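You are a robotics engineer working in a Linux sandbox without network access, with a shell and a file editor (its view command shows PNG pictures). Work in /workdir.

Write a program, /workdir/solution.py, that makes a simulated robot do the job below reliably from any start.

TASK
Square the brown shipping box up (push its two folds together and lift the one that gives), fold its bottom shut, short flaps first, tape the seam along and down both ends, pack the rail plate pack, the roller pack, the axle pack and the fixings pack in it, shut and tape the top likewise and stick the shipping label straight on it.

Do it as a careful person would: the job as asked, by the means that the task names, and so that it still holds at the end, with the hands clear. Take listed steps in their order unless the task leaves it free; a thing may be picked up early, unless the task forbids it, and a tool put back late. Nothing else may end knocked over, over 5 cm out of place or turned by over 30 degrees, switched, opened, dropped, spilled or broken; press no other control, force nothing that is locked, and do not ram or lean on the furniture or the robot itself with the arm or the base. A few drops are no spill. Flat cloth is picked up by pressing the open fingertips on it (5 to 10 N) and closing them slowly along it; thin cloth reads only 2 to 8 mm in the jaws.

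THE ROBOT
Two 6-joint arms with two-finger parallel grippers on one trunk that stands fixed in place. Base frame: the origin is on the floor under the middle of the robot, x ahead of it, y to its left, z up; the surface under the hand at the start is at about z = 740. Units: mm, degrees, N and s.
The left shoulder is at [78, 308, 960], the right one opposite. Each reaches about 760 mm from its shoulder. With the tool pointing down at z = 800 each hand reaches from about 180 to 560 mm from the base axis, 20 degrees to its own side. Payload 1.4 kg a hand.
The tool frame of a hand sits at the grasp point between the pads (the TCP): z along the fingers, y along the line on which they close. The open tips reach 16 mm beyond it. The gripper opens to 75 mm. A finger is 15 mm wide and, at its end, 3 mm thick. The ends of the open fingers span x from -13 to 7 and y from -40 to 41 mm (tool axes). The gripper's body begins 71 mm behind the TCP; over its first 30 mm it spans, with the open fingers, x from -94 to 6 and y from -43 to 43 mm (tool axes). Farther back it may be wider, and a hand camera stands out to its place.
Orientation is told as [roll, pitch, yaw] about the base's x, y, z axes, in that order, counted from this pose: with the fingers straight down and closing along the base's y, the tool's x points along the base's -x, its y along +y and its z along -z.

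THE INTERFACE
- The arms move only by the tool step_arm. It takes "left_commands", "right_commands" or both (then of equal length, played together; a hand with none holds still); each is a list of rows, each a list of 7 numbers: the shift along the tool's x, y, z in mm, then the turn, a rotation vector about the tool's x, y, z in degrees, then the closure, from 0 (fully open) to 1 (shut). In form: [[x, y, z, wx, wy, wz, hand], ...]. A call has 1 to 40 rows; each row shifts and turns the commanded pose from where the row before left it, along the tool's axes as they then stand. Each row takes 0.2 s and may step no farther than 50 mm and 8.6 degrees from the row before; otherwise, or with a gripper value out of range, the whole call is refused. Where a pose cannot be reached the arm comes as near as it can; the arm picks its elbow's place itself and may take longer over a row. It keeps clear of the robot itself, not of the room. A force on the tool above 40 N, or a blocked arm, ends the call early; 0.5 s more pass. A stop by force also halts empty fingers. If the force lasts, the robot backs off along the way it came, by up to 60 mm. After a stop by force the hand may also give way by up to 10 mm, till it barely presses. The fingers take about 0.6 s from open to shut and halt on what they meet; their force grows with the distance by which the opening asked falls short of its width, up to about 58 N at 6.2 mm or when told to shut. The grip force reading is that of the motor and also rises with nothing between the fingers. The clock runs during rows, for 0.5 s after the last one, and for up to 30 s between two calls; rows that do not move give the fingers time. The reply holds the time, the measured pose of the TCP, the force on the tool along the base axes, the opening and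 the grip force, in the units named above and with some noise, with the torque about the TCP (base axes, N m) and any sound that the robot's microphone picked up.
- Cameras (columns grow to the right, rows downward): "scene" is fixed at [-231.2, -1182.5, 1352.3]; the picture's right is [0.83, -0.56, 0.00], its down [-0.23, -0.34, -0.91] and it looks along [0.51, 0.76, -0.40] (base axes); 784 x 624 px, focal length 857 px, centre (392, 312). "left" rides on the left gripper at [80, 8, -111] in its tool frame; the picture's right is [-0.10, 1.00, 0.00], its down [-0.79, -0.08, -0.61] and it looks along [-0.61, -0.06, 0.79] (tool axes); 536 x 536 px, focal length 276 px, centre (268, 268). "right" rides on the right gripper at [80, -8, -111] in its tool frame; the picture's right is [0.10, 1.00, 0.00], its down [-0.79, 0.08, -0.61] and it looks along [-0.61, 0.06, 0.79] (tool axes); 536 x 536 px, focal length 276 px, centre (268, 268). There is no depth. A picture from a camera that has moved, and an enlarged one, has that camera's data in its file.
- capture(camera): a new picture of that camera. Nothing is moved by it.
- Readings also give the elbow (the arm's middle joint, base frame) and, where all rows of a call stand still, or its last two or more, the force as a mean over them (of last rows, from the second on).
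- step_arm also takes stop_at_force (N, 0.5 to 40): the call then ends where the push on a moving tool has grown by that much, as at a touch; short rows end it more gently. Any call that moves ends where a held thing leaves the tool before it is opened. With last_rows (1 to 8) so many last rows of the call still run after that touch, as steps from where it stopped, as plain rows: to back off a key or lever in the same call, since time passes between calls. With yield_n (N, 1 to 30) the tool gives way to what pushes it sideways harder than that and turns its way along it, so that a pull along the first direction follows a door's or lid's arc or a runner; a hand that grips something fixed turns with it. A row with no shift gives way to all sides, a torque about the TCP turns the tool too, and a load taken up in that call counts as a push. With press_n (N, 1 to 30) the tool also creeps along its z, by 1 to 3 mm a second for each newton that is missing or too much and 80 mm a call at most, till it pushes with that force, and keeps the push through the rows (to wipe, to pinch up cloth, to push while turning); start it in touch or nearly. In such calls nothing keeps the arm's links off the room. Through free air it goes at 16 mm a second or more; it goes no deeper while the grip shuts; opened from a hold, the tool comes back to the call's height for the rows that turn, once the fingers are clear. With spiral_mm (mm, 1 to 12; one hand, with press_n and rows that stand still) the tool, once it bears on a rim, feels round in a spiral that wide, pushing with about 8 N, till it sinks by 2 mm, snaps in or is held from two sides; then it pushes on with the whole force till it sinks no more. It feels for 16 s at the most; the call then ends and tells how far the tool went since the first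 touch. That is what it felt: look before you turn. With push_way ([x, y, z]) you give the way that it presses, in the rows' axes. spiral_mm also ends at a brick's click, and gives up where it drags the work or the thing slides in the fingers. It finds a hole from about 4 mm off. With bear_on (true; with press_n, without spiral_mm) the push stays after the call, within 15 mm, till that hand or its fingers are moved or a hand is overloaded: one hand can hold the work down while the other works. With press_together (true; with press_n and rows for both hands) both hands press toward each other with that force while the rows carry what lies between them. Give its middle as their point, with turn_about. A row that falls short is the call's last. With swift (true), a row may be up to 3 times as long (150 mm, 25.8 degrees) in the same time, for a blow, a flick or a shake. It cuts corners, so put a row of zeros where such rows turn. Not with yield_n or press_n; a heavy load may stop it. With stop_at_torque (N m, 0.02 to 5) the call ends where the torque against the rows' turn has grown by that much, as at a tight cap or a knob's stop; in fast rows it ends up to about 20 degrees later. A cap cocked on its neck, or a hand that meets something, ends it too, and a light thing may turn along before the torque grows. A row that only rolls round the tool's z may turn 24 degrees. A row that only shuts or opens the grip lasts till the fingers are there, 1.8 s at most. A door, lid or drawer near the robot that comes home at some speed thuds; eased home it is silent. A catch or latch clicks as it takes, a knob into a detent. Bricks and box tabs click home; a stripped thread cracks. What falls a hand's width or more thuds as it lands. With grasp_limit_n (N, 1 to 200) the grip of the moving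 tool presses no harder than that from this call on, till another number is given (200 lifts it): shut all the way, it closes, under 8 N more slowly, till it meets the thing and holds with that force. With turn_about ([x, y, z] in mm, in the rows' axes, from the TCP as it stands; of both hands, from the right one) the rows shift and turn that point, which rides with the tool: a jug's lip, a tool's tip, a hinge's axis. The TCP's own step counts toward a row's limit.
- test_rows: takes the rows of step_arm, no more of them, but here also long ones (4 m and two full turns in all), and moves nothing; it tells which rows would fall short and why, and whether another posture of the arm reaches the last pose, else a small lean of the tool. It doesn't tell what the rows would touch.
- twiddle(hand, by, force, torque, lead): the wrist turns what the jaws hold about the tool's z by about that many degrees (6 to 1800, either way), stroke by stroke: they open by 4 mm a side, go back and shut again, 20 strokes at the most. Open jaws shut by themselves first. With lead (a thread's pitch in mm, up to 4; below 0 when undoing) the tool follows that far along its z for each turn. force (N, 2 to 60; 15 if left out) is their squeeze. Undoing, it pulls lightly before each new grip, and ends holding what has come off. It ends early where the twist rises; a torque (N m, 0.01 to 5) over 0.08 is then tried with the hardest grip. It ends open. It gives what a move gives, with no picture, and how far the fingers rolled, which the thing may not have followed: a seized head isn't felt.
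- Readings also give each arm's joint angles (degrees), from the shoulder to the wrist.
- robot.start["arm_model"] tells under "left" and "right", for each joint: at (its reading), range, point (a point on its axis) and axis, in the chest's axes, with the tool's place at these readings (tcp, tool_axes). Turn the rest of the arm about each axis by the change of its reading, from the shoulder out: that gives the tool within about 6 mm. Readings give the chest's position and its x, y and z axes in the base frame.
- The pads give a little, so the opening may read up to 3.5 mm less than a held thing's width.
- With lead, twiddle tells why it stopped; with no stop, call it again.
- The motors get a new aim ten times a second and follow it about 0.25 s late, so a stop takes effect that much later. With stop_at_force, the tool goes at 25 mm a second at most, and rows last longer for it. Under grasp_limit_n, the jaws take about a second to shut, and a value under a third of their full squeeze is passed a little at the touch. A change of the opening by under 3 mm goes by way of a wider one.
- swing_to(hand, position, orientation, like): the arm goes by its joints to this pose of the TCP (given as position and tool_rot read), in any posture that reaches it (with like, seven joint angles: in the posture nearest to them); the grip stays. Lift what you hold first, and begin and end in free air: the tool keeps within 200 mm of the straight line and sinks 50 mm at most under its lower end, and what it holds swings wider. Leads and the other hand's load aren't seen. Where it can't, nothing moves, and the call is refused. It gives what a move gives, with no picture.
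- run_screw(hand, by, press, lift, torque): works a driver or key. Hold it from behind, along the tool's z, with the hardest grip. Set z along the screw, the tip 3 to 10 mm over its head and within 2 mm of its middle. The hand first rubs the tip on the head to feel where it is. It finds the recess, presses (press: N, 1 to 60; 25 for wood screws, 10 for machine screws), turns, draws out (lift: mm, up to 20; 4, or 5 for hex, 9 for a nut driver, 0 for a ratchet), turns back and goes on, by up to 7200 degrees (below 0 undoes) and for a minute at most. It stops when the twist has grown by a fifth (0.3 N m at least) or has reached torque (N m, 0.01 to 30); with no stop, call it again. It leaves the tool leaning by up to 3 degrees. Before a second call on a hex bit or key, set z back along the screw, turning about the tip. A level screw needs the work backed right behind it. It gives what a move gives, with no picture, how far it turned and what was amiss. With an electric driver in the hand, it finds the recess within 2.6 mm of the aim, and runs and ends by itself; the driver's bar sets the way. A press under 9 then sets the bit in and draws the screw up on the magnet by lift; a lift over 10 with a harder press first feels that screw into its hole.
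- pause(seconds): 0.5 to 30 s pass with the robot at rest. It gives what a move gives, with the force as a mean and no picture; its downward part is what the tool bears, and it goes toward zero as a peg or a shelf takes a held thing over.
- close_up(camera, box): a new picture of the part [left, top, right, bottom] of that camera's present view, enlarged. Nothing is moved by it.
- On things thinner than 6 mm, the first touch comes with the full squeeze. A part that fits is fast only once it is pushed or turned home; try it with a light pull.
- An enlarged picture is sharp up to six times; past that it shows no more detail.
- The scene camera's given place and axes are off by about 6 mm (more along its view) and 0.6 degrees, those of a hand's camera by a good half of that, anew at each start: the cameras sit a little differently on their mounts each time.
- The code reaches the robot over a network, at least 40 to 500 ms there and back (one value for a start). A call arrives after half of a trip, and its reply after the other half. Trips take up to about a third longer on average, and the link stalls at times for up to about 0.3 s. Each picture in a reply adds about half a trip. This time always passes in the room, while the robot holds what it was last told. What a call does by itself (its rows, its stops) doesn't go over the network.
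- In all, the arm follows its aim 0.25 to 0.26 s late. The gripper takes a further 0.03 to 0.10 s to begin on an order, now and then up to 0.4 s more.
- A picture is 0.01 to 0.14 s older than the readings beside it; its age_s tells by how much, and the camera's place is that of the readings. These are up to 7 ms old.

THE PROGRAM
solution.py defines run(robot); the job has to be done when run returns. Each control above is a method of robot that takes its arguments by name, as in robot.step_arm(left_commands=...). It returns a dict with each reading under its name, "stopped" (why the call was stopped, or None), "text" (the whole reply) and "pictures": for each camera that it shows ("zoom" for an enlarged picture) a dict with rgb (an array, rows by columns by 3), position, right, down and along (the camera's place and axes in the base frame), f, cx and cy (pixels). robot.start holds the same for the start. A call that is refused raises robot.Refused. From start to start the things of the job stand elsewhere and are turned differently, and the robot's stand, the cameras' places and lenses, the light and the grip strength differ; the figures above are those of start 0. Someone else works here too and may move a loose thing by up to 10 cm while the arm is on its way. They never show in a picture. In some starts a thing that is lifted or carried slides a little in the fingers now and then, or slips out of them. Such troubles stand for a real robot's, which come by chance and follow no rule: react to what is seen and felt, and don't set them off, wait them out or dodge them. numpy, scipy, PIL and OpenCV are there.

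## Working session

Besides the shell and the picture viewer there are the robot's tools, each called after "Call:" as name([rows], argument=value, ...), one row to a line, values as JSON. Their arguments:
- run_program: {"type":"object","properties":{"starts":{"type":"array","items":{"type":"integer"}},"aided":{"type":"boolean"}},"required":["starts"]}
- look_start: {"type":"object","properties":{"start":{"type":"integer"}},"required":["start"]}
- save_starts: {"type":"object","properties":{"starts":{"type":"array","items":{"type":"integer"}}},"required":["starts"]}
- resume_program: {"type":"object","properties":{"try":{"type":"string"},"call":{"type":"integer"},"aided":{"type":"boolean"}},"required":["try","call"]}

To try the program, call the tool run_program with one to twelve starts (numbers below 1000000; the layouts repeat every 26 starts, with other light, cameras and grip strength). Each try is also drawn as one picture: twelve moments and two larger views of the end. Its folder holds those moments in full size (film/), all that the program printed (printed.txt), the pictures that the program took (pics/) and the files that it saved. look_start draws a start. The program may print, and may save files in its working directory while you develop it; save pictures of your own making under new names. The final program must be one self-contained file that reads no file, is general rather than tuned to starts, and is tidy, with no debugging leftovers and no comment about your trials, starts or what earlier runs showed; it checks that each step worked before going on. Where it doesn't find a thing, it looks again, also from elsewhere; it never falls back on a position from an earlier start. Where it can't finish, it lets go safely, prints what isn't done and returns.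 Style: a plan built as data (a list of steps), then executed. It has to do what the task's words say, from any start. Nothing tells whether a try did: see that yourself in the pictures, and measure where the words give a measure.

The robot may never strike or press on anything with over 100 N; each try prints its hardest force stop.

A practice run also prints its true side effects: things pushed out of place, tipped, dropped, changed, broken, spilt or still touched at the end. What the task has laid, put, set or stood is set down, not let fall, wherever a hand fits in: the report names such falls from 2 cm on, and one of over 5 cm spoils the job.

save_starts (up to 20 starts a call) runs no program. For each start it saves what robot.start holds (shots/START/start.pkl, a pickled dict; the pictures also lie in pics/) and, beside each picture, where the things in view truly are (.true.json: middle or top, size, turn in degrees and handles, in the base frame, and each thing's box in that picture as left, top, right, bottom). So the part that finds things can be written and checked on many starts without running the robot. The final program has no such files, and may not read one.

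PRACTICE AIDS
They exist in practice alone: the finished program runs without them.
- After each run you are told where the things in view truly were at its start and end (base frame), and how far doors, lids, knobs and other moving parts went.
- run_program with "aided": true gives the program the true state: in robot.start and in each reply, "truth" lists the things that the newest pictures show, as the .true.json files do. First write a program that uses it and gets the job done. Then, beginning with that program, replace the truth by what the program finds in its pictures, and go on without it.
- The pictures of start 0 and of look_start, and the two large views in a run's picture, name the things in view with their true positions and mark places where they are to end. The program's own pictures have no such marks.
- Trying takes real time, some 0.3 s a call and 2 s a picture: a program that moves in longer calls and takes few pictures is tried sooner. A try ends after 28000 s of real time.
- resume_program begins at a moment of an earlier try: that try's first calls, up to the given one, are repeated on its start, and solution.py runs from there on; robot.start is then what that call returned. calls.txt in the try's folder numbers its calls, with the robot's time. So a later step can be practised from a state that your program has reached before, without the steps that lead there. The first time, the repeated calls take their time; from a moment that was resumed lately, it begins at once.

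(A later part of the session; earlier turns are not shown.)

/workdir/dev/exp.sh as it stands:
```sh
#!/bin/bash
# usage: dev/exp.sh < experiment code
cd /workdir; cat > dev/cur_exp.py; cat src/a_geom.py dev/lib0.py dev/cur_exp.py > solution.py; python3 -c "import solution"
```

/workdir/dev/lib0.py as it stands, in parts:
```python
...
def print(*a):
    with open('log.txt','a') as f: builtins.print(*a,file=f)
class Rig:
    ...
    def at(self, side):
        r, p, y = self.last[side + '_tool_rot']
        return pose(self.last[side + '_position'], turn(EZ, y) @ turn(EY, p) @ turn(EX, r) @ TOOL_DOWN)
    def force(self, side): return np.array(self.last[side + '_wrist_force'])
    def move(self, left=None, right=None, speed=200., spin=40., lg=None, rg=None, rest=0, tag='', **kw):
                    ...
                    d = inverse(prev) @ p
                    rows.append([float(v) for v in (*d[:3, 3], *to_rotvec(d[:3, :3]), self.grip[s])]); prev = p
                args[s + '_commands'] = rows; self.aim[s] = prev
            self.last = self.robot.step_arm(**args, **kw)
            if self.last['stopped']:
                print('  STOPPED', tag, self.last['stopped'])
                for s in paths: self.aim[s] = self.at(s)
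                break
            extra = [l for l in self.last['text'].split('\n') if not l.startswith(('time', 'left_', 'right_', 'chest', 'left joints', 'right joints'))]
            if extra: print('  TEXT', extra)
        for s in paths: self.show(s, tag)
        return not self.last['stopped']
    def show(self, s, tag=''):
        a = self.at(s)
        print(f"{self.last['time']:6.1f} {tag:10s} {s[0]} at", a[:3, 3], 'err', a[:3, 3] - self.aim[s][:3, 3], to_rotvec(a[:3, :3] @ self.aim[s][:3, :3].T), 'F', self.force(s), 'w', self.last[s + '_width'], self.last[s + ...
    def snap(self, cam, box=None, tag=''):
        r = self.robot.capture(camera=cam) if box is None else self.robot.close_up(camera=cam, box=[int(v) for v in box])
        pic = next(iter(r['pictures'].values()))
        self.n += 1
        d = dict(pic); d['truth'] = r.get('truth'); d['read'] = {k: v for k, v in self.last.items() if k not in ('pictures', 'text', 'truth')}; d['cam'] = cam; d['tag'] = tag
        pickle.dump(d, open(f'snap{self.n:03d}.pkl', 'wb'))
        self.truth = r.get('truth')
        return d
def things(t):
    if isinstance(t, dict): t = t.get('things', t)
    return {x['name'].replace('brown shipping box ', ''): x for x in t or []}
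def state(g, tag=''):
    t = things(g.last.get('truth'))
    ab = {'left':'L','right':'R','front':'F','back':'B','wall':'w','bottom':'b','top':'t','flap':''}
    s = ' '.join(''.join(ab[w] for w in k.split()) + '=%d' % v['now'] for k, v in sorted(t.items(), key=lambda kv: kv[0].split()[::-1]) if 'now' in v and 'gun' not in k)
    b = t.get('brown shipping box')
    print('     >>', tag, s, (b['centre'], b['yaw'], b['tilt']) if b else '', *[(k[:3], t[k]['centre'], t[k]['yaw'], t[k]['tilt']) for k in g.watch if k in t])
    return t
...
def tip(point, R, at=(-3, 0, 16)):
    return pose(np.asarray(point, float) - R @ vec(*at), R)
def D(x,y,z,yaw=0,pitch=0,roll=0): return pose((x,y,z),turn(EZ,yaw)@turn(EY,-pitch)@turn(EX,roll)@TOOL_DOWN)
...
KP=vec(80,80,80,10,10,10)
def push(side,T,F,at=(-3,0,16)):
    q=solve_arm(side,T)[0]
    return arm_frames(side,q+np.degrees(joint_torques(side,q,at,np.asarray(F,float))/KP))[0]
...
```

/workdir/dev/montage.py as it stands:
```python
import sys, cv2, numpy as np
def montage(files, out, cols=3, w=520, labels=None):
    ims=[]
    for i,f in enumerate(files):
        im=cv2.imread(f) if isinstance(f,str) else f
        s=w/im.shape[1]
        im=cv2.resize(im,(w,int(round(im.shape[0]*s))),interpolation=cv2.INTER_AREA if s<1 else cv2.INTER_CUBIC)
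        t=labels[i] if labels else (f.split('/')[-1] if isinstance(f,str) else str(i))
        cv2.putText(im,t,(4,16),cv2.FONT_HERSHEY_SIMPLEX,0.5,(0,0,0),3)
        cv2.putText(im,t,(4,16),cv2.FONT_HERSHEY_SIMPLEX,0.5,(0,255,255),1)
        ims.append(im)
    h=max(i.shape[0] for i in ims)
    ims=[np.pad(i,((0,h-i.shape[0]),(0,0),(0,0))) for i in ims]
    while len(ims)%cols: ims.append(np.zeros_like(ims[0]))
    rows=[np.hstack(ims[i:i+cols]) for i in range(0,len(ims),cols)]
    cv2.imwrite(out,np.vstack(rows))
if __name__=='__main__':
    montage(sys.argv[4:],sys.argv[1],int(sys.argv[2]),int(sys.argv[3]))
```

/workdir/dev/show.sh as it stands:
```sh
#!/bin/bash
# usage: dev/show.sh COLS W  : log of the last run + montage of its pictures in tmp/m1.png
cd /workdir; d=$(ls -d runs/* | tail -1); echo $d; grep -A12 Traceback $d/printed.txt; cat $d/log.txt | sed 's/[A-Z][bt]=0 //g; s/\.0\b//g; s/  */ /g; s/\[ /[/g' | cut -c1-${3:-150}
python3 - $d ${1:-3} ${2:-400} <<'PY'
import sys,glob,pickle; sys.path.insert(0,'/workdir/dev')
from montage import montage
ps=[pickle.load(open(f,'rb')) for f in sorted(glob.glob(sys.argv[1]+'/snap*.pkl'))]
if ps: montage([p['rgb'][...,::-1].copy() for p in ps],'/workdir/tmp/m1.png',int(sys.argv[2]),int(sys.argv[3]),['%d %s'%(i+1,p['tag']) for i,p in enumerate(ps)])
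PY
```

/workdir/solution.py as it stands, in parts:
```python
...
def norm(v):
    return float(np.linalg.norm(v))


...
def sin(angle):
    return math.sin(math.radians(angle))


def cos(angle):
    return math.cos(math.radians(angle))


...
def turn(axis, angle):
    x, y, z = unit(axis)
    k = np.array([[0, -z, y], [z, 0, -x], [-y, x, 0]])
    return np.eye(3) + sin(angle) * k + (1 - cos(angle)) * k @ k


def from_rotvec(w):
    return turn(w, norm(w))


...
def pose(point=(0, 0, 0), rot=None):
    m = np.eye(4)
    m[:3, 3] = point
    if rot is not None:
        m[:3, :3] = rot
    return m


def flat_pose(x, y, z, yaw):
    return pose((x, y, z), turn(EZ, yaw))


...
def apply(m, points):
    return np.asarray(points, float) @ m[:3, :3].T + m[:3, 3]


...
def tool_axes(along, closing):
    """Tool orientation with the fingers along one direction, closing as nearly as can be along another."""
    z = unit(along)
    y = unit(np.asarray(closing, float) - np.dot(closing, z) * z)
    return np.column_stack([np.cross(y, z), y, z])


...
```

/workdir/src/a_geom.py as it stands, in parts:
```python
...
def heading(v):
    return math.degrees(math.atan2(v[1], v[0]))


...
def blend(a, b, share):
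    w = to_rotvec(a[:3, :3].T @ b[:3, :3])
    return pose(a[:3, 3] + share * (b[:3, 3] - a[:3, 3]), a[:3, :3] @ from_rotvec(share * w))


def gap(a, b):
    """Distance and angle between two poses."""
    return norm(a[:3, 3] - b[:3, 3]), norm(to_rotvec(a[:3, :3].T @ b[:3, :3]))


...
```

View /workdir/tmp/m1.png

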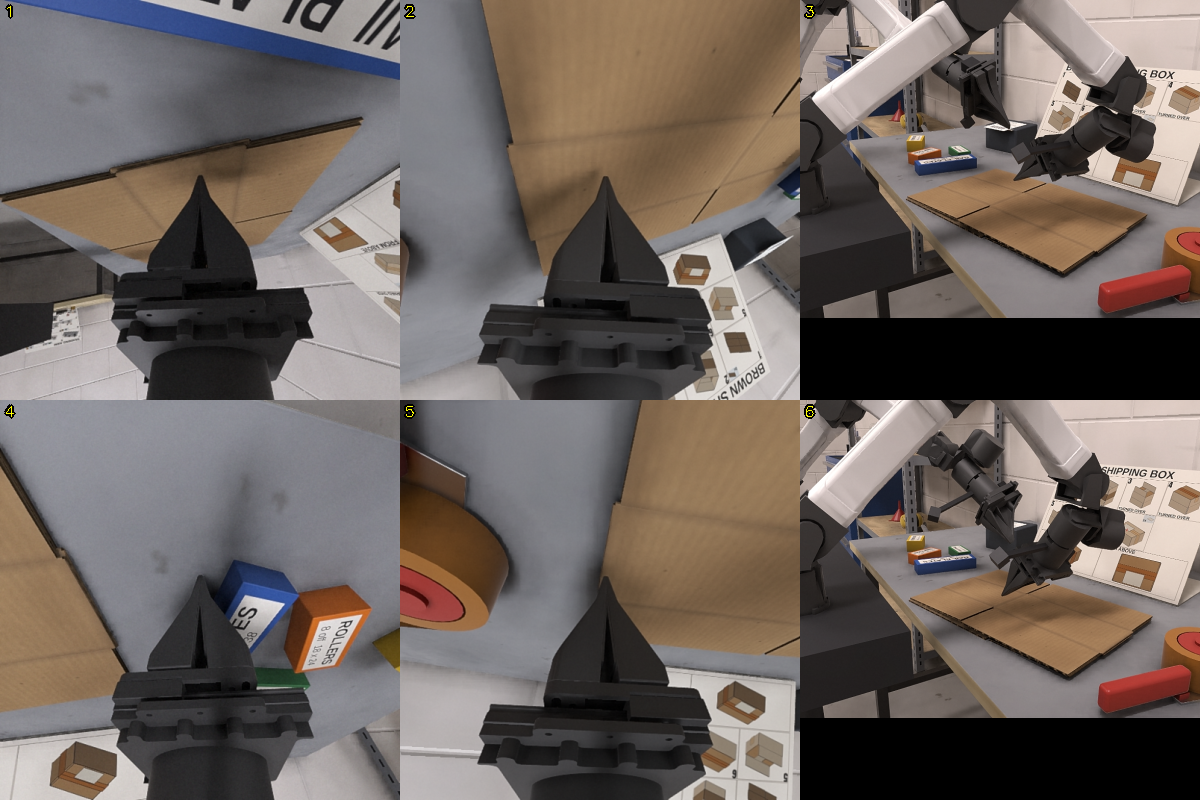

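```bash
cd /workdir
cat > dev/mock.py <<'EOF'
import sys, pickle, json, os
sys.path.insert(0,'/workdir')
import solution as S, numpy as np
from scipy.spatial.transform import Rotation
class Mock:
    class Refused(Exception): pass
    def __init__(s,n):
        s.start=pickle.load(open(f'/workdir/shots/{n}/start.pkl','rb'))
        th={}
        for c in ('scene','left','right'):
            for t in json.load(open(f'/workdir/shots/{n}/pics/000_{c}.true.json'))['things']: th[t['name']]=t
        s.start['truth']=list(th.values()); s.r=dict(s.start)
        if os.environ.get('FROM'):
            s.r.update(pickle.load(open(os.environ['FROM'],'rb'))); s.start=dict(s.r)
        s.T={}
        for k in S.SIDES:
            r,p,y=s.r[k+'_tool_rot']; s.T[k]=S.pose(s.r[k+'_position'],S.turn(S.EZ,y)@S.turn(S.EY,p)@S.turn(S.EX,r)@S.TOOL_DOWN)
    def step_arm(s,left_commands=None,right_commands=None,**kw):
        for k,rows in (('left',left_commands),('right',right_commands)):
            for r in rows or []:
                s.T[k]=s.T[k]@S.pose(r[:3],S.from_rotvec(r[3:6])); s.r[k+'_width']=75*(1-r[6])
            p=s.T[k][:3,3].copy(); p[2]+=max(0,740-S.apply(s.T[k],(-3,0,16))[2])
            s.r[k+'_position']=list(p); s.r[k+'_tool_rot']=list(Rotation.from_matrix(s.T[k][:3,:3]@S.TOOL_DOWN).as_euler('xyz',degrees=True))
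        return dict(s.r)
    def pause(s,**k): return dict(s.r)
    def capture(s,camera,**k): return dict(s.r,pictures={camera:s.start['pictures'][camera]})
    close_up=capture
os.makedirs('/tmp/mock',exist_ok=True); os.chdir('/tmp/mock'); open('log.txt','w').close()
import warnings; warnings.simplefilter('ignore')
S.run(Mock(int(os.environ.get('S',10))))
print(''.join(l for l in open('log.txt') if '!!' in l) or 'reach ok')
EOF
python3 - <<'EOF'
s=open('/workdir/dev/lib0.py').read()
a=s.index("    def show("); b=s.index("    def snap(")
s=s[:a]+'''    def show(self, s, tag=''):
        a = self.at(s); I=lambda v: ','.join('%d' % round(x) for x in v)
        e = a[:3, 3] - self.aim[s][:3, 3]
        pickle.dump({k:v for k,v in self.last.items() if k!='pictures'}, open('last.pkl','wb'))
        if tag or norm(e) > 8: print(f"{self.last['time']:.0f} {tag} {s[0]} at {I(a[:3, 3])} err {I(e)} F {I(self.force(s))} w{self.last[s + '_width']:.0f}")
'''+s[b:]
open('/workdir/dev/lib0.py','w').write(s)
EOF
sed -i 's|python3 -c "import solution"|python3 dev/mock.py|' dev/exp.sh
dev/exp.sh <<'EOF'
def run(robot):
    g=Rig(robot)
    F=flat_pose(447,-71,740,-100); Q=F[:3,:3]
    P=lambda u,v,z: apply(F,(u,v,z))
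    def st():
        t=state(g); return t['left wall']['now'] if 'left wall' in t else 180-t['back wall']['now']
    g.move(right=[D(430,-155,800),D(430,-155,755)]); g.move(right=[D(415,-205,755,3),D(415,-205,820,3)],speed=60); st()
    for tl,tr,dl,dr in ((25,25,0,6),(12,9,0,0)):
        b=things(g.last['truth'])['brown shipping box']; F=flat_pose(*b['centre'][:2],740,b['yaw']); Q=F[:3,:3]
        RL=Q@tool_axes((sin(tl),0.2,-cos(tl)),(0,1,0) if tl>20 else (-1,0,0))
        RR=Q@tool_axes((-sin(tr),0.1,-cos(tr)),(-1,0,0))
        g.move(left=tip(P(-150,0,70),RL),right=tip(P(312,0,70),RR),lg=1,rg=1)
        g.move(left=tip(P(-150,0,-12),RL),right=tip(P(312,0,-12),RR),speed=60)
        zl=apply(g.at('left'),(-3,0,16))[2]-740+dl; zr=apply(g.at('right'),(-3,0,16))[2]-740+dr
        print(round(zl),round(zr))
        g.move(left=push('left',tip(P(-150,0,zl),RL),(0,0,-3)),right=tip(P(312,0,zr+1),RR),speed=60)
        ok=True
        for f,dz in ((0,0),(5,0),(10,0),(10,15),(17,15),(24,15),(31,15)):
            ok=g.move(left=push('left',tip(P(-128,0,zl),RL),Q@(f,0,-3)),right=push('right',tip(P(292,0,zr+dz),RR),Q@(-f,0,0)),speed=40,tag='push%d'%f)
            if f==5: g.snap('left'); g.snap('right')
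            if st()>8 or not ok: break
            if f>=10 and norm(g.force('left'))<4: break
        g.snap('scene')
        if st()>8: break
        g.move(left=tip(P(-145,0,zl),RL),right=tip(P(312,0,zr),RR),speed=60); st()
        g.move(left=tip(P(-145,0,70),RL),right=tip(P(312,0,70),RR))
EOF
```

```text
reach ok
```

Call:
run_program(starts=[10], aided=true)

```text
start 10: the program ran to its end; ended at 38 s after 27 calls; force stops 0; side effects: none; picture: runs/010_start10/film.png
truly, at the start (base frame, mm): brown shipping box middle [447.0, -71.0, 742.0], turned -100.0 degrees; rail plate pack middle [502.0, 234.0, 754.0], turned -9.0 degrees; brown shipping box inside top [403.0, -63.0, 828.0], turned -100.0 degrees; roller pack middle [292.0, 145.0, 755.0], turned 153.0 degrees; axle pack middle [253.0, 15.0, 751.0], turned -91.0 degrees; fixings pack middle [340.0, 296.0, 757.0], turned -12.0 degrees; shipping label middle [570.0, 120.0, 815.0], turned -90.0 degrees; brown shipping box front bottom flap middle [355.0, -55.0, 742.0], turned to 0.0 degrees (shut 90.0, open 0.0); brown shipping box left bottom flap middle [365.0, -21.0, 749.0], turned to 0.0 degrees (shut 90.0, open 0.0); brown shipping box back bottom flap middle [327.0, -223.0, 752.0], turned to 0.0 degrees (shut 90.0, open 0.0); brown shipping box left wall middle [453.0, -36.0, 749.0], turned to 2.0 degrees (shut 90.0, open 0.0); brown shipping box back wall middle [419.0, -238.0, 752.0], turned to 178.0 degrees (shut 90.0, open 0.0); brown shipping box right bottom flap middle [324.0, -258.0, 745.0], turned to -0.0 degrees (shut 90.0, open 0.0); brown shipping box right wall middle [413.0, -273.0, 745.0], turned to 2.0 degrees (shut 90.0, open 0.0); brown shipping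 box left top flap middle [542.0, -51.0, 749.0], turned to 0.0 degrees (shut 90.0, open 0.0); brown shipping box front top flap middle [540.0, -86.0, 742.0], turned to 0.0 degrees (shut 90.0, open 0.0)
truly, at the end (base frame, mm): brown shipping box middle [451.0, -39.0, 742.0], turned -102.0 degrees; rail plate pack middle [502.0, 234.0, 754.0], turned -9.0 degrees; brown shipping box inside top [407.0, -29.0, 828.0], turned -102.0 degrees; roller pack middle [292.0, 145.0, 755.0], turned 153.0 degrees; axle pack middle [253.0, 15.0, 751.0], turned -91.0 degrees; fixings pack middle [340.0, 296.0, 757.0], turned -12.0 degrees; shipping label middle [570.0, 120.0, 815.0], turned -90.0 degrees; brown shipping box left wall middle [458.0, -5.0, 749.0], turned to 2.0 degrees (shut 90.0, open 0.0); brown shipping box right wall middle [407.0, -239.0, 745.0], turned to 2.0 degrees (shut 90.0, open 0.0); label feeder middle [596.0, 120.0, 777.0], turned -90.0 degrees; brown shipping box left bottom flap middle [371.0, 15.0, 749.0], turned to 0.1 degrees (shut 90.0, open 0.0); brown shipping box left top flap middle [546.0, -24.0, 748.0], turned to 0.2 degrees (shut 90.0, open 0.0); brown shipping box right bottom flap middle [319.0, -220.0, 745.0], turned to -0.0 degrees (shut 90.0, open 0.0); brown shipping box back wall middle [414.0, -205.0, 752.0], turned to 178.0 degrees (shut 90.0, open 0.0); brown shipping box right top flap middle [495.0, -259.0, 745.0], turned to -0.0 degrees (shut 90.0, open 0.0); brown shipping box front bottom flap middle [359.0, -19.0, 742.0], turned to 0.1 degrees (shut 90.0, open 0.0)
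truly, parts that move: brown shipping box front bottom flap turns from 90 (shut) to 0 (open) degrees: 0 at the start, 0 to 0.1 on the way, 0.1 at the end; brown shipping box left bottom flap turns from 90 (shut) to 0 (open) degrees: 0 at the start, 0 to 0.1 on the way, 0.1 at the end; brown shipping box back bottom flap turns from 90 (shut) to 0 (open) degrees: 0 at the start, 0 to 0.1 on the way, 0.1 at the end; brown shipping box left wall turns from 90 (shut) to 0 (open) degrees: 2 at the start, 2 to 6.1 on the way, 2 at the end; brown shipping box back wall turns from 90 (shut) to 0 (open) degrees: 178 at the start, 173.9 to 178 on the way, 178 at the end; brown shipping box right bottom flap turns from 90 (shut) to 0 (open) degrees: -0 at the start, -0 to -0 on the way, -0 at the end; brown shipping box right wall turns from 90 (shut) to 0 (open) degrees: 2 at the start, 2 to 6.1 on the way, 2 at the end; brown shipping box left top flap turns from 90 (shut) to 0 (open) degrees: 0 at the start, 0 to 0.2 on the way, 0.2 at the end
```

```bash
cd /workdir && dev/show.sh
```

```text
runs/010_start10
2 r at 433,-153,770 err 3,2,15 F -4,-2,8 w75
 >> Bw=178 Lw=2 Rw=2 ([437, -109, 742], -98, 0)
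10 l at 458,48,754 err 2,-1,13 F -1,2,8 w0
10 r at 390,-424,758 err 1,-1,16 F -2,1,8 w0
1 10
11 l at 458,50,754 err 12,-7,12 F 0,0,3 w0
12 push0 l at 456,45,754 err 14,10,13 F -2,4,4 w0
12 push0 r at 390,-404,761 err -1,0,-3 F 2,0,0 w0
 >> Bw=178 Lw=2 Rw=2 ([437, -109, 742], -98, 0)
14 push5 l at 448,25,755 err 6,21,3 F 2,4,1 w0
14 push5 r at 389,-399,763 err 2,-19,-6 F -4,-3,0 w0
 >> Bw=178 Lw=2 Rw=2 ([437, -107, 742], -98, 0)
16 push10 l at 449,22,755 err 11,49,-9 F 0,10,2 w0
16 push10 r at 390,-398,764 err 6,-41,-12 F 0,-10,1 w0
 >> Bw=178 Lw=2 Rw=2 ([437, -108, 742], -98, 0)
17 push10 l at 449,23,755 err 11,50,-9 F 1,9,3 w0
17 push10 r at 389,-397,775 err 5,-41,-17 F -1,-8,-1 w0
 >> Bw=178 Lw=2 Rw=2 ([437, -108, 744], -98, 1)
19 push17 l at 449,20,756 err 19,88,-29 F 1,17,4 w0
19 push17 r at 389,-395,779 err 10,-69,-25 F -2,-15,0 w0
 >> Bw=173 Lw=6 Rw=6 ([437, -108, 742], -98, 0)
20 push24 l at 417,-105,808 err 0,2,0 F 0,1,1 w0
20 push24 r at 375,-300,818 err 2,-3,0 F -1,0,0 w0
 >> Bw=178 Lw=2 Rw=2 ([448, -50, 742], -101, 0)
 >> Bw=178 Lw=2 Rw=2 ([448, -50, 742], -101, 0)
24 l at 457,33,762 err 2,-12,9 F -1,0,2 w0
 >> Lw=2 Rw=2 ([451, -45, 742], -102, 0)
30 l at 477,103,783 err 0,-3,40 F -7,3,15 w0
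30 r at 383,-352,757 err 2,0,13 F -1,-1,10 w0
28 1
31 l at 470,108,781 err 0,-3,8 F -2,0,0 w0
32 push0 l at 464,90,776 err -2,1,3 F 1,0,0 w0
32 push0 r at 384,-346,757 err -1,-13,0 F -2,0,1 w0
 >> Bw=178 Lw=2 Rw=2 ([451, -45, 742], -102, 0)
33 push5 l at 460,63,780 err 0,2,2 F 0,-1,0 w0
33 push5 r at 386,-324,759 err -4,-14,-1 F -2,-4,0 w0
 >> Bw=178 Lw=2 Rw=2 ([451, -40, 742], -102, 0)
35 push10 l at 453,38,786 err 0,3,0 F 0,0,1 w0
35 push10 r at 384,-322,759 err -9,-33,-6 F -2,-8,0 w0
 >> Bw=178 Lw=2 Rw=2 ([451, -39, 742], -102, 0)
 >> Bw=178 Lw=2 Rw=2 ([451, -39, 742], -102, 0)
 >> Bw=178 Lw=2 Rw=2 ([451, -39, 742], -102, 0)
```

```bash
cd /workdir && cat > dev/sq.py <<'EOF'
def square(g,plan):
    F=flat_pose(447,-71,740,-100)
    P=lambda u,v,z: apply(F,(u,v,z))
    g.move(right=[D(430,-155,800),D(430,-155,755)]); g.move(right=[D(415,-205,755,3),D(415,-205,820,3)],speed=60)
    b=things(g.last['truth'])['brown shipping box']; F=flat_pose(*b['centre'][:2],740,b['yaw']); Q=F[:3,:3]
    RL=Q@tool_axes((sin(25),0.2,-cos(25)),(0,1,0))
    RL2=Q@tool_axes((sin(45),0.3,-cos(45)),(-1,0.3,0))
    RR=Q@tool_axes((-sin(25),0.1,-cos(25)),(-1,0,0))
    RR2=Q@tool_axes((-sin(50),0.3,-cos(50)),(-1,0,0))
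    g.move(left=tip(P(-150,0,70),RL),right=tip(P(312,0,70),RR),lg=1,rg=1)
    g.move(left=tip(P(-150,0,-12),RL),right=tip(P(312,0,-12),RR),speed=60)
    zl=apply(g.at('left'),(-3,0,16))[2]-740; zr=apply(g.at('right'),(-3,0,16))[2]-740+6
    g.move(left=push('left',tip(P(-150,0,zl),RL),(0,0,-3)),right=tip(P(312,0,zr+1),RR),speed=60)
    def L(a,f): return push('left',tip(P(-128,0,zl),blend(pose(rot=RL),pose(rot=RL2),np.clip((a-30)/50,0,1))[:3,:3]),Q@(f,0,-3))
    def R(a,f):
        r=np.interp(a,[0,30,70],[172,172,155]); off=np.interp(a,[0,30,70],[0,0,6])
        return push('right',tip(P(120+r*cos(a)+off*sin(a),0,zr+r*sin(a)-off*cos(a)-off),blend(pose(rot=RR),pose(rot=RR2),min(1,a/60))[:3,:3]),Q@(-f*cos(a*.41),0,-f*sin(a*.41)))
    for f in (0,8,16): g.move(left=L(0,f),right=R(0,f),speed=50)
    ff=lambda a: np.interp(a,[0,5,10,20,40,70],[16,16,12,7,3,1])
    a0=0
    for a1 in plan:
        A=np.linspace(a0,a1,int(abs(a1-a0)/5)+1)[1:]; a0=a1
        g.move(left=[L(a,ff(a)) for a in A],right=[R(a,ff(a)) for a in A],speed=70,tag='a%d'%a1); state(g)
        if a1 in (40,90,130): g.snap('scene')
    return F
EOF
(cat dev/sq.py; cat <<'EOF'
def run(robot):
    g=Rig(robot)
    square(g,[5,10,20,40,70,90,75,60,45,90,110,130,110,95,80,65])
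    g.last=robot.pause(seconds=20); state(g)
    g.last=robot.pause(seconds=20); state(g)
    g.snap('scene')
EOF
) | dev/exp.sh
```

```text
reach ok
```

Call:
run_program(starts=[10], aided=true)

```text
start 10: the program ran to its end; ended at 79 s after 31 calls; force stops 0; side effects: order left is still touched; picture: runs/011_start10/film.png
truly, at the start (base frame, mm): brown shipping box middle [447.0, -71.0, 742.0], turned -100.0 degrees; rail plate pack middle [502.0, 234.0, 754.0], turned -9.0 degrees; brown shipping box inside top [403.0, -63.0, 828.0], turned -100.0 degrees; roller pack middle [292.0, 145.0, 755.0], turned 153.0 degrees; axle pack middle [253.0, 15.0, 751.0], turned -91.0 degrees; fixings pack middle [340.0, 296.0, 757.0], turned -12.0 degrees; shipping label middle [570.0, 120.0, 815.0], turned -90.0 degrees; brown shipping box front bottom flap middle [355.0, -55.0, 742.0], turned to 0.0 degrees (shut 90.0, open 0.0); brown shipping box left bottom flap middle [365.0, -21.0, 749.0], turned to 0.0 degrees (shut 90.0, open 0.0); brown shipping box back bottom flap middle [327.0, -223.0, 752.0], turned to 0.0 degrees (shut 90.0, open 0.0); brown shipping box left wall middle [453.0, -36.0, 749.0], turned to 2.0 degrees (shut 90.0, open 0.0); brown shipping box back wall middle [419.0, -238.0, 752.0], turned to 178.0 degrees (shut 90.0, open 0.0); brown shipping box right bottom flap middle [324.0, -258.0, 745.0], turned to -0.0 degrees (shut 90.0, open 0.0); brown shipping box right wall middle [413.0, -273.0, 745.0], turned to 2.0 degrees (shut 90.0, open 0.0); brown shipping box left top flap middle [542.0, -51.0, 749.0], turned to 0.0 degrees (shut 90.0, open 0.0); brown shipping box front top flap middle [540.0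, -86.0, 742.0], turned to 0.0 degrees (shut 90.0, open 0.0)
truly, at the end (base frame, mm): brown shipping box middle [446.0, -53.0, 742.0], turned -99.0 degrees; rail plate pack middle [502.0, 234.0, 754.0], turned -9.0 degrees; brown shipping box inside top [402.0, -47.0, 828.0], turned -99.0 degrees; roller pack middle [292.0, 145.0, 755.0], turned 153.0 degrees; axle pack middle [253.0, 15.0, 751.0], turned -91.0 degrees; fixings pack middle [340.0, 296.0, 757.0], turned -12.0 degrees; shipping label middle [570.0, 120.0, 815.0], turned -90.0 degrees; brown shipping box left wall middle [451.0, -19.0, 749.0], turned to 2.0 degrees (shut 90.0, open 0.0); brown shipping box left bottom flap middle [362.0, -5.0, 749.0], turned to 0.0 degrees (shut 90.0, open 0.0); brown shipping box left top flap middle [540.0, -32.0, 749.0], turned to 0.0 degrees (shut 90.0, open 0.0); brown shipping box front bottom flap middle [353.0, -39.0, 742.0], turned to 0.1 degrees (shut 90.0, open 0.0); brown shipping box front top flap middle [538.0, -68.0, 742.0], turned to 0.0 degrees (shut 90.0, open 0.0); brown shipping box right wall middle [414.0, -256.0, 745.0], turned to 2.0 degrees (shut 90.0, open 0.0); brown shipping box back wall middle [420.0, -221.0, 752.0], turned to 178.0 degrees (shut 90.0, open 0.0); brown shipping box right bottom flap middle [326.0, -242.0, 745.0], turned to -0.0 degrees (shut 90.0, open 0.0); label feeder middle [596.0, 120.0, 777.0], turned -90.0 degrees
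truly, parts that move: brown shipping box front bottom flap turns from 90 (shut) to 0 (open) degrees: 0 at the start, 0 to 0.1 on the way, 0.1 at the end; brown shipping box left bottom flap turns from 90 (shut) to 0 (open) degrees: 0 at the start, 0 to 0 on the way, 0 at the end; brown shipping box back bottom flap turns from 90 (shut) to 0 (open) degrees: 0 at the start, 0 to 0 on the way, 0 at the end; brown shipping box left wall turns from 90 (shut) to 0 (open) degrees: 2 at the start, 2 to 2 on the way, 2 at the end; brown shipping box back wall turns from 90 (shut) to 0 (open) degrees: 178 at the start, 178 to 178 on the way, 178 at the end; brown shipping box right bottom flap turns from 90 (shut) to 0 (open) degrees: -0 at the start, -0 to -0 on the way, -0 at the end; brown shipping box right wall turns from 90 (shut) to 0 (open) degrees: 2 at the start, 2 to 2 on the way, 2 at the end; brown shipping box left top flap turns from 90 (shut) to 0 (open) degrees: 0 at the start, 0 to 0 on the way, 0 at the end
```

```bash
cd /workdir && dev/show.sh | tail -n +11 | grep -v ' l at'
```

```text
 >> Bw=178 Lw=2 Rw=2 ([441, -71, 742], -98, 0)
18 a10 r at 383,-344,805 err -1,2,-3 F 0,0,0 w0
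 >> Bw=178 Lw=2 Rw=2 ([441, -71, 742], -98, 0)
19 a20 r at 388,-362,826 err 0,2,-2 F 1,0,-1 w0
 >> Bw=178 Lw=2 Rw=2 ([441, -71, 742], -98, 0)
21 a40 r at 394,-354,864 err 0,-1,-3 F 0,1,0 w0
 >> Bw=178 Lw=2 Rw=2 ([446, -56, 742], -99, 0)
22 a70 r at 404,-293,893 err 0,0,-2 F 2,-3,0 w0
 >> Bw=178 Lw=2 Rw=2 ([446, -53, 742], -99, 0)
24 a90 r at 411,-241,904 err 1,0,-2 F 0,-1,-1 w0
 >> Bw=178 Lw=2 Rw=2 ([446, -53, 742], -99, 0)
25 a75 r at 405,-279,899 err -1,1,-1 F -1,1,0 w0
 >> Bw=178 Lw=2 Rw=2 ([446, -53, 742], -99, 0)
27 a60 r at 401,-314,888 err 0,1,-1 F 3,-2,0 w0
 >> Bw=178 Lw=2 Rw=2 ([446, -53, 742], -99, 0)
28 a45 r at 396,-342,874 err 1,3,-1 F -1,1,0 w0
 >> Bw=178 Lw=2 Rw=2 ([446, -53, 742], -99, 0)
30 a90 r at 412,-241,904 err 2,0,-2 F 1,0,0 w0
 >> Bw=178 Lw=2 Rw=2 ([446, -53, 742], -99, 0)
32 a110 r at 417,-190,898 err 0,-1,0 F -1,0,0 w0
 >> Bw=178 Lw=2 Rw=2 ([446, -53, 742], -99, 0)
33 a130 r at 422,-143,875 err 0,-1,2 F 0,-1,1 w0
 >> Bw=178 Lw=2 Rw=2 ([446, -53, 742], -99, 0)
34 a110 r at 415,-188,894 err -1,1,-5 F -1,1,0 w0
 >> Bw=178 Lw=2 Rw=2 ([446, -53, 742], -99, 0)
36 a95 r at 412,-227,905 err 0,1,-1 F 0,0,-1 w0
 >> Bw=178 Lw=2 Rw=2 ([446, -53, 742], -99, 0)
37 a80 r at 407,-267,903 err -1,0,0 F -1,0,0 w0
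 >> Bw=178 Lw=2 Rw=2 ([446, -53, 742], -99, 0)
38 a65 r at 402,-303,891 err 0,1,-2 F -2,3,0 w0
 >> Bw=178 Lw=2 Rw=2 ([446, -53, 742], -99, 0)
 >> Bw=178 Lw=2 Rw=2 ([446, -53, 742], -99, 0)
 >> Bw=178 Lw=2 Rw=2 ([446, -53, 742], -99, 0)
```

View /workdir/tmp/m1.png

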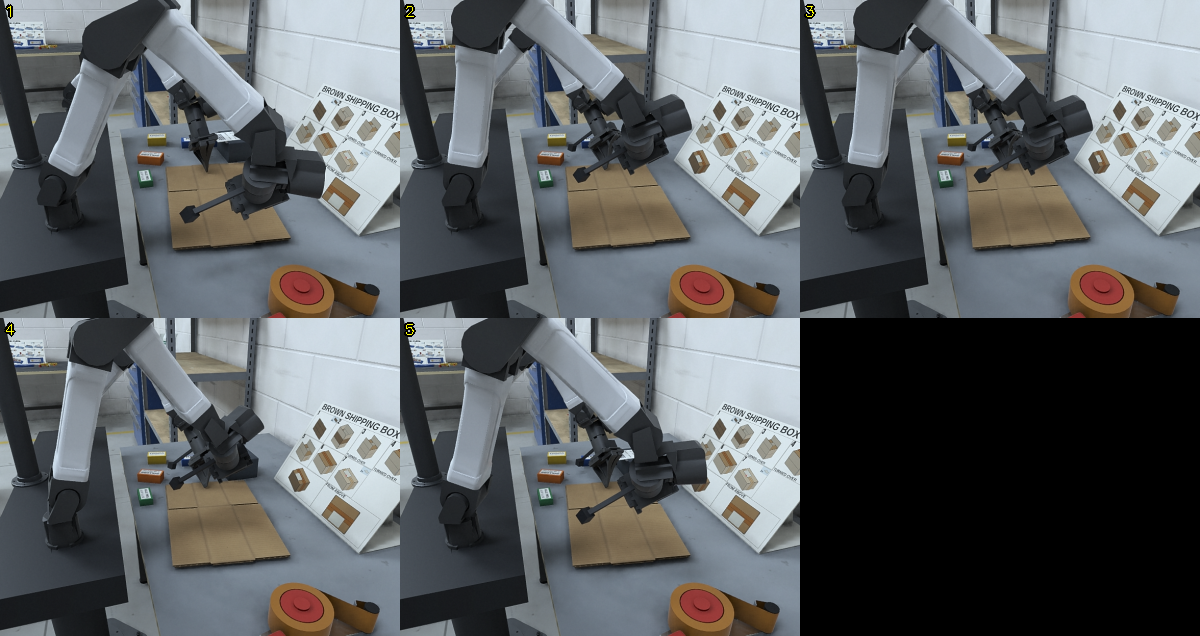

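```bash
cd /workdir && cat > dev/sq.py <<'EOF'
def wall(g):
    t=things(g.last['truth']); return t['left wall']['now'] if 'left wall' in t else t['right wall']['now'] if 'right wall' in t else 180-t['back wall']['now']
def boxF(g):
    b=things(g.last['truth'])['brown shipping box']; return flat_pose(*b['centre'][:2],740,b['yaw'])
def drag(g):
    F=boxF(g); G=flat_pose(432,-122,740,-97)
    if gap(F,G)[0]<22: return
    a=apply(F,(85,0,15)); b=apply(G,(85,0,15)); y0=heading(F[:3,0])+90; y1=-7
    g.move(right=[D(*a[:2],820,y0),D(*a,y0)],rg=0); g.move(right=[D(*b,y1),D(*b[:2],820,y1)],speed=60)
def square(g,tl=25,tr=25,dl=0,dr=6,down=8,plan=None,forces=(8,12,16,20,24),lift=14):
    drag(g)
    F=boxF(g); Q=F[:3,:3]
    P=lambda u,v,z: apply(F,(u,v,z))
    RL=Q@tool_axes((sin(tl),0.2,-cos(tl)),(-1,0,0))
    RL2=Q@tool_axes((sin(50),0.3,-cos(50)),(-1,0,0))
    RR=Q@tool_axes((-sin(tr),0.1,-cos(tr)),(-1,0,0))
    RR2=Q@tool_axes((-sin(50),0.3,-cos(50)),(-1,0,0))
    g.move(left=tip(P(-150,0,70),RL),right=tip(P(312,0,70),RR),lg=1,rg=1)
    g.move(left=tip(P(-150,0,-12),RL),right=tip(P(312,0,-12),RR),speed=60)
    zl=apply(g.at('left'),(-3,0,16))[2]-740+dl; zr=apply(g.at('right'),(-3,0,16))[2]-740+dr
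    g.move(left=tip(P(-132,0,zl+1),RL),right=tip(P(312,0,zr+1),RR),speed=60)
    def L(a,f): return push('left',tip(P(-132,0,zl),blend(pose(rot=RL),pose(rot=RL2),np.clip((a-30)/50,0,1))[:3,:3]),Q@(f,0,-down))
    def R(a,f):
        r=np.interp(a,[0,30,70],[172,172,155]); off=np.interp(a,[0,30,70],[0,0,6])
        return push('right',tip(P(120+r*cos(a)+off*sin(a),0,zr+r*sin(a)-off*cos(a)-off),blend(pose(rot=RR),pose(rot=RR2),min(1,a/60))[:3,:3]),Q@(-f*cos(a*.41),0,-f*sin(a*.41)))
    for f in (0,6): g.move(left=L(0,f),right=R(0,f),speed=50)
    h=lambda s: round(apply(g.at(s),(-3,0,16))[2]-740-(zl-dl if s=='left' else zr-dr),1)
    out=[(tl,tr,dl,dr,down),'h',h('left'),h('right')]
    a0=lift/3
    for f in forces:
        g.move(left=L(a0,f),right=R(a0,f),speed=50); fl=norm(g.force('right'))
        out.append('%d:%d(%d)'%(f,wall(g),fl))
        if wall(g)>3 or (fl<3 and f>10): break
    print('TRIAL',*out)
    if not plan:
        g.move(left=tip(P(-150,0,zl+2),RL),right=tip(P(312,0,zr),RR),speed=80)
        g.move(left=tip(P(-150,0,70),RL),right=tip(P(312,0,70),RR))
        return
    ff=lambda a: np.interp(a,[0,5,10,20,40,70],[f,f,f*.7,6,3,1])
    for a1 in plan:
        A=np.linspace(a0,a1,int(abs(a1-a0)/5)+2)[1:]; a0=a1
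        g.move(left=[L(a,ff(a)) for a in A],right=[R(a,ff(a)) for a in A],speed=70,tag='a%d'%a1); state(g)
        if a1 in (40,90,130): g.snap('scene')
    return F
EOF
(cat dev/sq.py; cat <<'EOF'
def run(robot):
    g=Rig(robot)
    for p in [(25,25,0,6,8),(25,25,0,1,8),(25,10,0,1,8),(25,25,0,9,8),(38,25,0,6,8),(38,38,0,5,8),(38,10,0,1,8),(38,25,0,3,8),(25,0,0,1,8),(25,25,0,6,8)]:
        square(g,*p)
EOF
) | dev/exp.sh
```

```text
reach ok
```

Call:
run_program(starts=[10], aided=true)

```text
start 10: the program ran to its end; ended at 177 s after 117 calls; force stops 2, the hardest at 40 N; side effects: none; picture: runs/012_start10/film.png
truly, at the start (base frame, mm): brown shipping box middle [447.0, -71.0, 742.0], turned -100.0 degrees; rail plate pack middle [502.0, 234.0, 754.0], turned -9.0 degrees; brown shipping box inside top [403.0, -63.0, 828.0], turned -100.0 degrees; roller pack middle [292.0, 145.0, 755.0], turned 153.0 degrees; axle pack middle [253.0, 15.0, 751.0], turned -91.0 degrees; fixings pack middle [340.0, 296.0, 757.0], turned -12.0 degrees; shipping label middle [570.0, 120.0, 815.0], turned -90.0 degrees; brown shipping box front bottom flap middle [355.0, -55.0, 742.0], turned to 0.0 degrees (shut 90.0, open 0.0); brown shipping box left bottom flap middle [365.0, -21.0, 749.0], turned to 0.0 degrees (shut 90.0, open 0.0); brown shipping box back bottom flap middle [327.0, -223.0, 752.0], turned to 0.0 degrees (shut 90.0, open 0.0); brown shipping box left wall middle [453.0, -36.0, 749.0], turned to 2.0 degrees (shut 90.0, open 0.0); brown shipping box back wall middle [419.0, -238.0, 752.0], turned to 178.0 degrees (shut 90.0, open 0.0); brown shipping box right bottom flap middle [324.0, -258.0, 745.0], turned to -0.0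 degrees (shut 90.0, open 0.0); brown shipping box right wall middle [413.0, -273.0, 745.0], turned to 2.0 degrees (shut 90.0, open 0.0); brown shipping box left top flap middle [542.0, -51.0, 749.0], turned to 0.0 degrees (shut 90.0, open 0.0); brown shipping box front top flap middle [540.0, -86.0, 742.0], turned to 0.0 degrees (shut 90.0, open 0.0)
truly, at the end (base frame, mm): brown shipping box middle [429.0, -99.0, 742.0], turned -98.0 degrees; rail plate pack middle [502.0, 234.0, 754.0], turned -9.0 degrees; brown shipping box inside top [385.0, -93.0, 828.0], turned -98.0 degrees; roller pack middle [292.0, 145.0, 755.0], turned 153.0 degrees; axle pack middle [253.0, 15.0, 751.0], turned -91.0 degrees; fixings pack middle [340.0, 296.0, 757.0], turned -12.0 degrees; shipping label middle [570.0, 120.0, 815.0], turned -90.0 degrees; brown shipping box left wall middle [434.0, -64.0, 749.0], turned to 2.0 degrees (shut 90.0, open 0.0); red tape gun middle [419.0, -547.0, 769.0], turned 7.0 degrees; brown shipping box right wall middle [402.0, -302.0, 745.0], turned to 2.0 degrees (shut 90.0, open 0.0); brown shipping box left bottom flap middle [344.0, -52.0, 749.0], turned to 0.0 degrees (shut 90.0, open 0.0); brown shipping box left top flap middle [523.0, -76.0, 749.0], turned to 0.0 degrees (shut 90.0, open 0.0); brown shipping box right bottom flap middle [313.0, -290.0, 745.0], turned to -0.0 degrees (shut 90.0, open 0.0); brown shipping box right top flap middle [491.0, -314.0, 745.0], turned to -0.0 degrees (shut 90.0, open 0.0); brown shipping box back wall middle [407.0, -267.0, 752.0], turned to 178.0 degrees (shut 90.0, open 0.0); brown shipping box front bottom flap middle [336.0, -87.0, 742.0], turned to 0.1 degrees (shut 90.0, open 0.0)
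truly, parts that move: brown shipping box front bottom flap turns from 90 (shut) to 0 (open) degrees: 0 at the start, 0 to 0.1 on the way, 0.1 at the end; brown shipping box left bottom flap turns from 90 (shut) to 0 (open) degrees: 0 at the start, 0 to 0 on the way, 0 at the end; brown shipping box back bottom flap turns from 90 (shut) to 0 (open) degrees: 0 at the start, 0 to 0.1 on the way, 0.1 at the end; brown shipping box left wall turns from 90 (shut) to 0 (open) degrees: 2 at the start, 2 to 6.2 on the way, 2 at the end; brown shipping box back wall turns from 90 (shut) to 0 (open) degrees: 178 at the start, 173.8 to 178 on the way, 178 at the end; brown shipping box right bottom flap turns from 90 (shut) to 0 (open) degrees: -0 at the start, -0 to 0.1 on the way, -0 at the end; brown shipping box right wall turns from 90 (shut) to 0 (open) degrees: 2 at the start, 2 to 6.2 on the way, 2 at the end; brown shipping box left top flap turns from 90 (shut) to 0 (open) degrees: 0 at the start, 0 to 0 on the way, 0 at the end
```

```bash
cd /workdir && dev/show.sh | grep -E 'TRIAL|STOP|TEXT|Error'
```

```text
TRIAL (25, 25, 0, 6, 8) h -14.2 7.8 8:2(2) 12:2(0)
TRIAL (25, 25, 0, 1, 8) h -6 4.8 8:2(4) 12:2(8) 16:2(12) 20:2(17) 24:2(19)
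TRIAL (25, 10, 0, 1, 8) h -2.8 1.5 8:2(6) 12:2(7) 16:2(12) 20:2(16) 24:2(19)
TRIAL (25, 25, 0, 9, 8) h -3.5 10.9 8:2(2) 12:2(0)
TRIAL (38, 25, 0, 6, 8) h -6.8 6.6 8:2(3) 12:2(1)
TRIAL (38, 38, 0, 5, 8) h 0.6 11.3 8:2(1) 12:2(1)
 STOPPED stopped in row 7 (right hand): the force on the tool passed its limit at 40 N (the readings are from after the stop); the commanded pose is n
 TEXT ['stops so far: 1, the hardest at 40 N']
 TEXT ['stops so far: 1, the hardest at 40 N']
 TEXT ['stops so far: 1, the hardest at 40 N']
 TEXT ['stops so far: 1, the hardest at 40 N']
 TEXT ['stops so far: 1, the hardest at 40 N']
 TEXT ['stops so far: 1, the hardest at 40 N']
 TEXT ['stops so far: 1, the hardest at 40 N']
 TEXT ['stops so far: 1, the hardest at 40 N']
TRIAL (38, 10, 0, 1, 8) h -4.5 -0.2 8:2(5) 12:2(8) 16:2(11) 20:2(14) 24:2(21)
 TEXT ['stops so far: 1, the hardest at 40 N']
 TEXT ['stops so far: 1, the hardest at 40 N']
 TEXT ['stops so far: 1, the hardest at 40 N']
 TEXT ['stops so far: 1, the hardest at 40 N']
 TEXT ['stops so far: 1, the hardest at 40 N']
 TEXT ['stops so far: 1, the hardest at 40 N']
 TEXT ['stops so far: 1, the hardest at 40 N']
 TEXT ['stops so far: 1, the hardest at 40 N']
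 TEXT ['stops so far: 1, the hardest at 40 N']
 TEXT ['stops so far: 1, the hardest at 40 N']
TRIAL (38, 25, 0, 3, 8) h -0.1 4.7 8:2(5) 12:2(6) 16:5(11)
 TEXT ['stops so far: 1, the hardest at 40 N']
 TEXT ['stops so far: 1, the hardest at 40 N']
 STOPPED stopped in row 9 (right hand): the force on the tool passed its limit at 40 N (the readings are from after the stop); the commanded pose is n
 TEXT ['stops so far: 2, the hardest at 40 N']
 TEXT ['stops so far: 2, the hardest at 40 N']
 TEXT ['stops so far: 2, the hardest at 40 N']
 TEXT ['stops so far: 2, the hardest at 40 N']
 TEXT ['stops so far: 2, the hardest at 40 N']
 TEXT ['stops so far: 2, the hardest at 40 N']
 TEXT ['stops so far: 2, the hardest at 40 N']
 TEXT ['stops so far: 2, the hardest at 40 N']
 TEXT ['stops so far: 2, the hardest at 40 N']
 TEXT ['stops so far: 2, the hardest at 40 N']
TRIAL (25, 0, 0, 1, 8) h 0.1 0.5 8:2(5) 12:2(8) 16:2(11) 20:5(15)
 TEXT ['stops so far: 2, the hardest at 40 N']
 TEXT ['stops so far: 2, the hardest at 40 N']
 TEXT ['stops so far: 2, the hardest at 40 N']
 TEXT ['stops so far: 2, the hardest at 40 N']
 TEXT ['stops so far: 2, the hardest at 40 N']
 TEXT ['stops so far: 2, the hardest at 40 N']
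 TEXT ['stops so far: 2, the hardest at 40 N']
 TEXT ['stops so far: 2, the hardest at 40 N']
 TEXT ['stops so far: 2, the hardest at 40 N']
 TEXT ['stops so far: 2, the hardest at 40 N']
 TEXT ['stops so far: 2, the hardest at 40 N']
 TEXT ['stops so far: 2, the hardest at 40 N']
TRIAL (25, 25, 0, 6, 8) h -0 7.4 8:2(4) 12:2(10) 16:6(12)
 TEXT ['stops so far: 2, the hardest at 40 N']
 TEXT ['stops so far: 2, the hardest at 40 N']
```

```bash
cd /workdir
sed -i "s/'right joints'))/'right joints', 'stops so'))/" dev/lib0.py
(cat dev/sq.py; cat <<'EOF'
def run(robot):
    g=Rig(robot)
    drag(g)
    square(g,25,0,0,1,8,plan=[10,20,40,70,90,75,60,45,90,110,130,110,95,80,65])
    g.last=robot.pause(seconds=20); state(g)
    g.last=robot.pause(seconds=20); state(g)
    g.snap('scene')
EOF
) | sed 's/flat_pose(432,-122,740,-97)/flat_pose(415,-122,740,-97)/; s/<22: return/<10: return/' | dev/exp.sh
```

```text
reach ok
```

Call:
run_program(starts=[10], aided=true)

```text
start 10: the program ran to its end; ended at 87 s after 35 calls; force stops 0; side effects: order left is still touched; order label is still touched; order right bottom is still touched; picture: runs/013_start10/film.png
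truly, at the start (base frame, mm): brown shipping box middle [447.0, -71.0, 742.0], turned -100.0 degrees; rail plate pack middle [502.0, 234.0, 754.0], turned -9.0 degrees; brown shipping box inside top [403.0, -63.0, 828.0], turned -100.0 degrees; roller pack middle [292.0, 145.0, 755.0], turned 153.0 degrees; axle pack middle [253.0, 15.0, 751.0], turned -91.0 degrees; fixings pack middle [340.0, 296.0, 757.0], turned -12.0 degrees; shipping label middle [570.0, 120.0, 815.0], turned -90.0 degrees; brown shipping box front bottom flap middle [355.0, -55.0, 742.0], turned to 0.0 degrees (shut 90.0, open 0.0); brown shipping box left bottom flap middle [365.0, -21.0, 749.0], turned to 0.0 degrees (shut 90.0, open 0.0); brown shipping box back bottom flap middle [327.0, -223.0, 752.0], turned to 0.0 degrees (shut 90.0, open 0.0); brown shipping box left wall middle [453.0, -36.0, 749.0], turned to 2.0 degrees (shut 90.0, open 0.0); brown shipping box back wall middle [419.0, -238.0, 752.0], turned to 178.0 degrees (shut 90.0, open 0.0); brown shipping box right bottom flap middle [324.0, -258.0, 745.0], turned to -0.0 degrees (shut 90.0, open 0.0); brown shipping box right wall middle [413.0, -273.0, 745.0], turned to 2.0 degrees (shut 90.0, open 0.0); brown shipping box left top flap middle [542.0, -51.0, 749.0], turned to 0.0 degrees (shut 90.0, open 0.0); brown shipping box front top flap middle [540.0, -86.0, 742.0], turned to 0.0 degrees (shut 90.0, open 0.0)
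truly, at the end (base frame, mm): brown shipping box middle [441.0, -105.0, 782.0], turned -93.0 degrees; rail plate pack middle [502.0, 234.0, 754.0], turned -9.0 degrees; brown shipping box inside top [398.0, -73.0, 864.0], turned -93.0 degrees; roller pack middle [292.0, 145.0, 755.0], turned 153.0 degrees; axle pack middle [253.0, 15.0, 751.0], turned -91.0 degrees; fixings pack middle [340.0, 296.0, 757.0], turned -12.0 degrees; shipping label middle [570.0, 120.0, 815.0], turned -90.0 degrees; brown shipping box right wall middle [431.0, -273.0, 888.0], turned to 30.2 degrees (shut 90.0, open 0.0); brown shipping box right bottom flap middle [341.0, -268.0, 888.0], turned to 0.3 degrees (shut 90.0, open 0.0); brown shipping box left wall middle [444.0, -45.0, 810.0], turned to 30.2 degrees (shut 90.0, open 0.0); brown shipping box back wall middle [434.0, -213.0, 915.0], turned to 149.8 degrees (shut 90.0, open 0.0); brown shipping box back bottom flap middle [341.0, -208.0, 915.0], turned to 0.0 degrees (shut 90.0, open 0.0); brown shipping box left bottom flap middle [354.0, -39.0, 810.0], turned to 0.0 degrees (shut 90.0, open 0.0); brown shipping box left top flap middle [534.0, -50.0, 810.0], turned to 0.0 degrees (shut 90.0, open 0.0); brown shipping box right top flap middle [521.0, -278.0, 888.0], turned to -0.0 degrees (shut 90.0, open 0.0); brown shipping box front bottom flap middle [347.0, -99.0, 783.0], turned to 0.9 degrees (shut 90.0, open 0.0)
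truly, parts that move: brown shipping box front bottom flap turns from 90 (shut) to 0 (open) degrees: 0 at the start, 0 to 1.1 on the way, 0.9 at the end; brown shipping box left bottom flap turns from 90 (shut) to 0 (open) degrees: 0 at the start, 0 to 0 on the way, 0 at the end; brown shipping box back bottom flap turns from 90 (shut) to 0 (open) degrees: 0 at the start, 0 to 0 on the way, 0 at the end; brown shipping box left wall turns from 90 (shut) to 0 (open) degrees: 2 at the start, 2 to 61.6 on the way, 30.2 at the end; brown shipping box back wall turns from 90 (shut) to 0 (open) degrees: 178 at the start, 118.4 to 178 on the way, 149.8 at the end; brown shipping box right bottom flap turns from 90 (shut) to 0 (open) degrees: -0 at the start, -0 to 0.3 on the way, 0.3 at the end; brown shipping box right wall turns from 90 (shut) to 0 (open) degrees: 2 at the start, 2 to 61.6 on the way, 30.2 at the end; brown shipping box left top flap turns from 90 (shut) to 0 (open) degrees: 0 at the start, 0 to 0 on the way, 0 at the end
```

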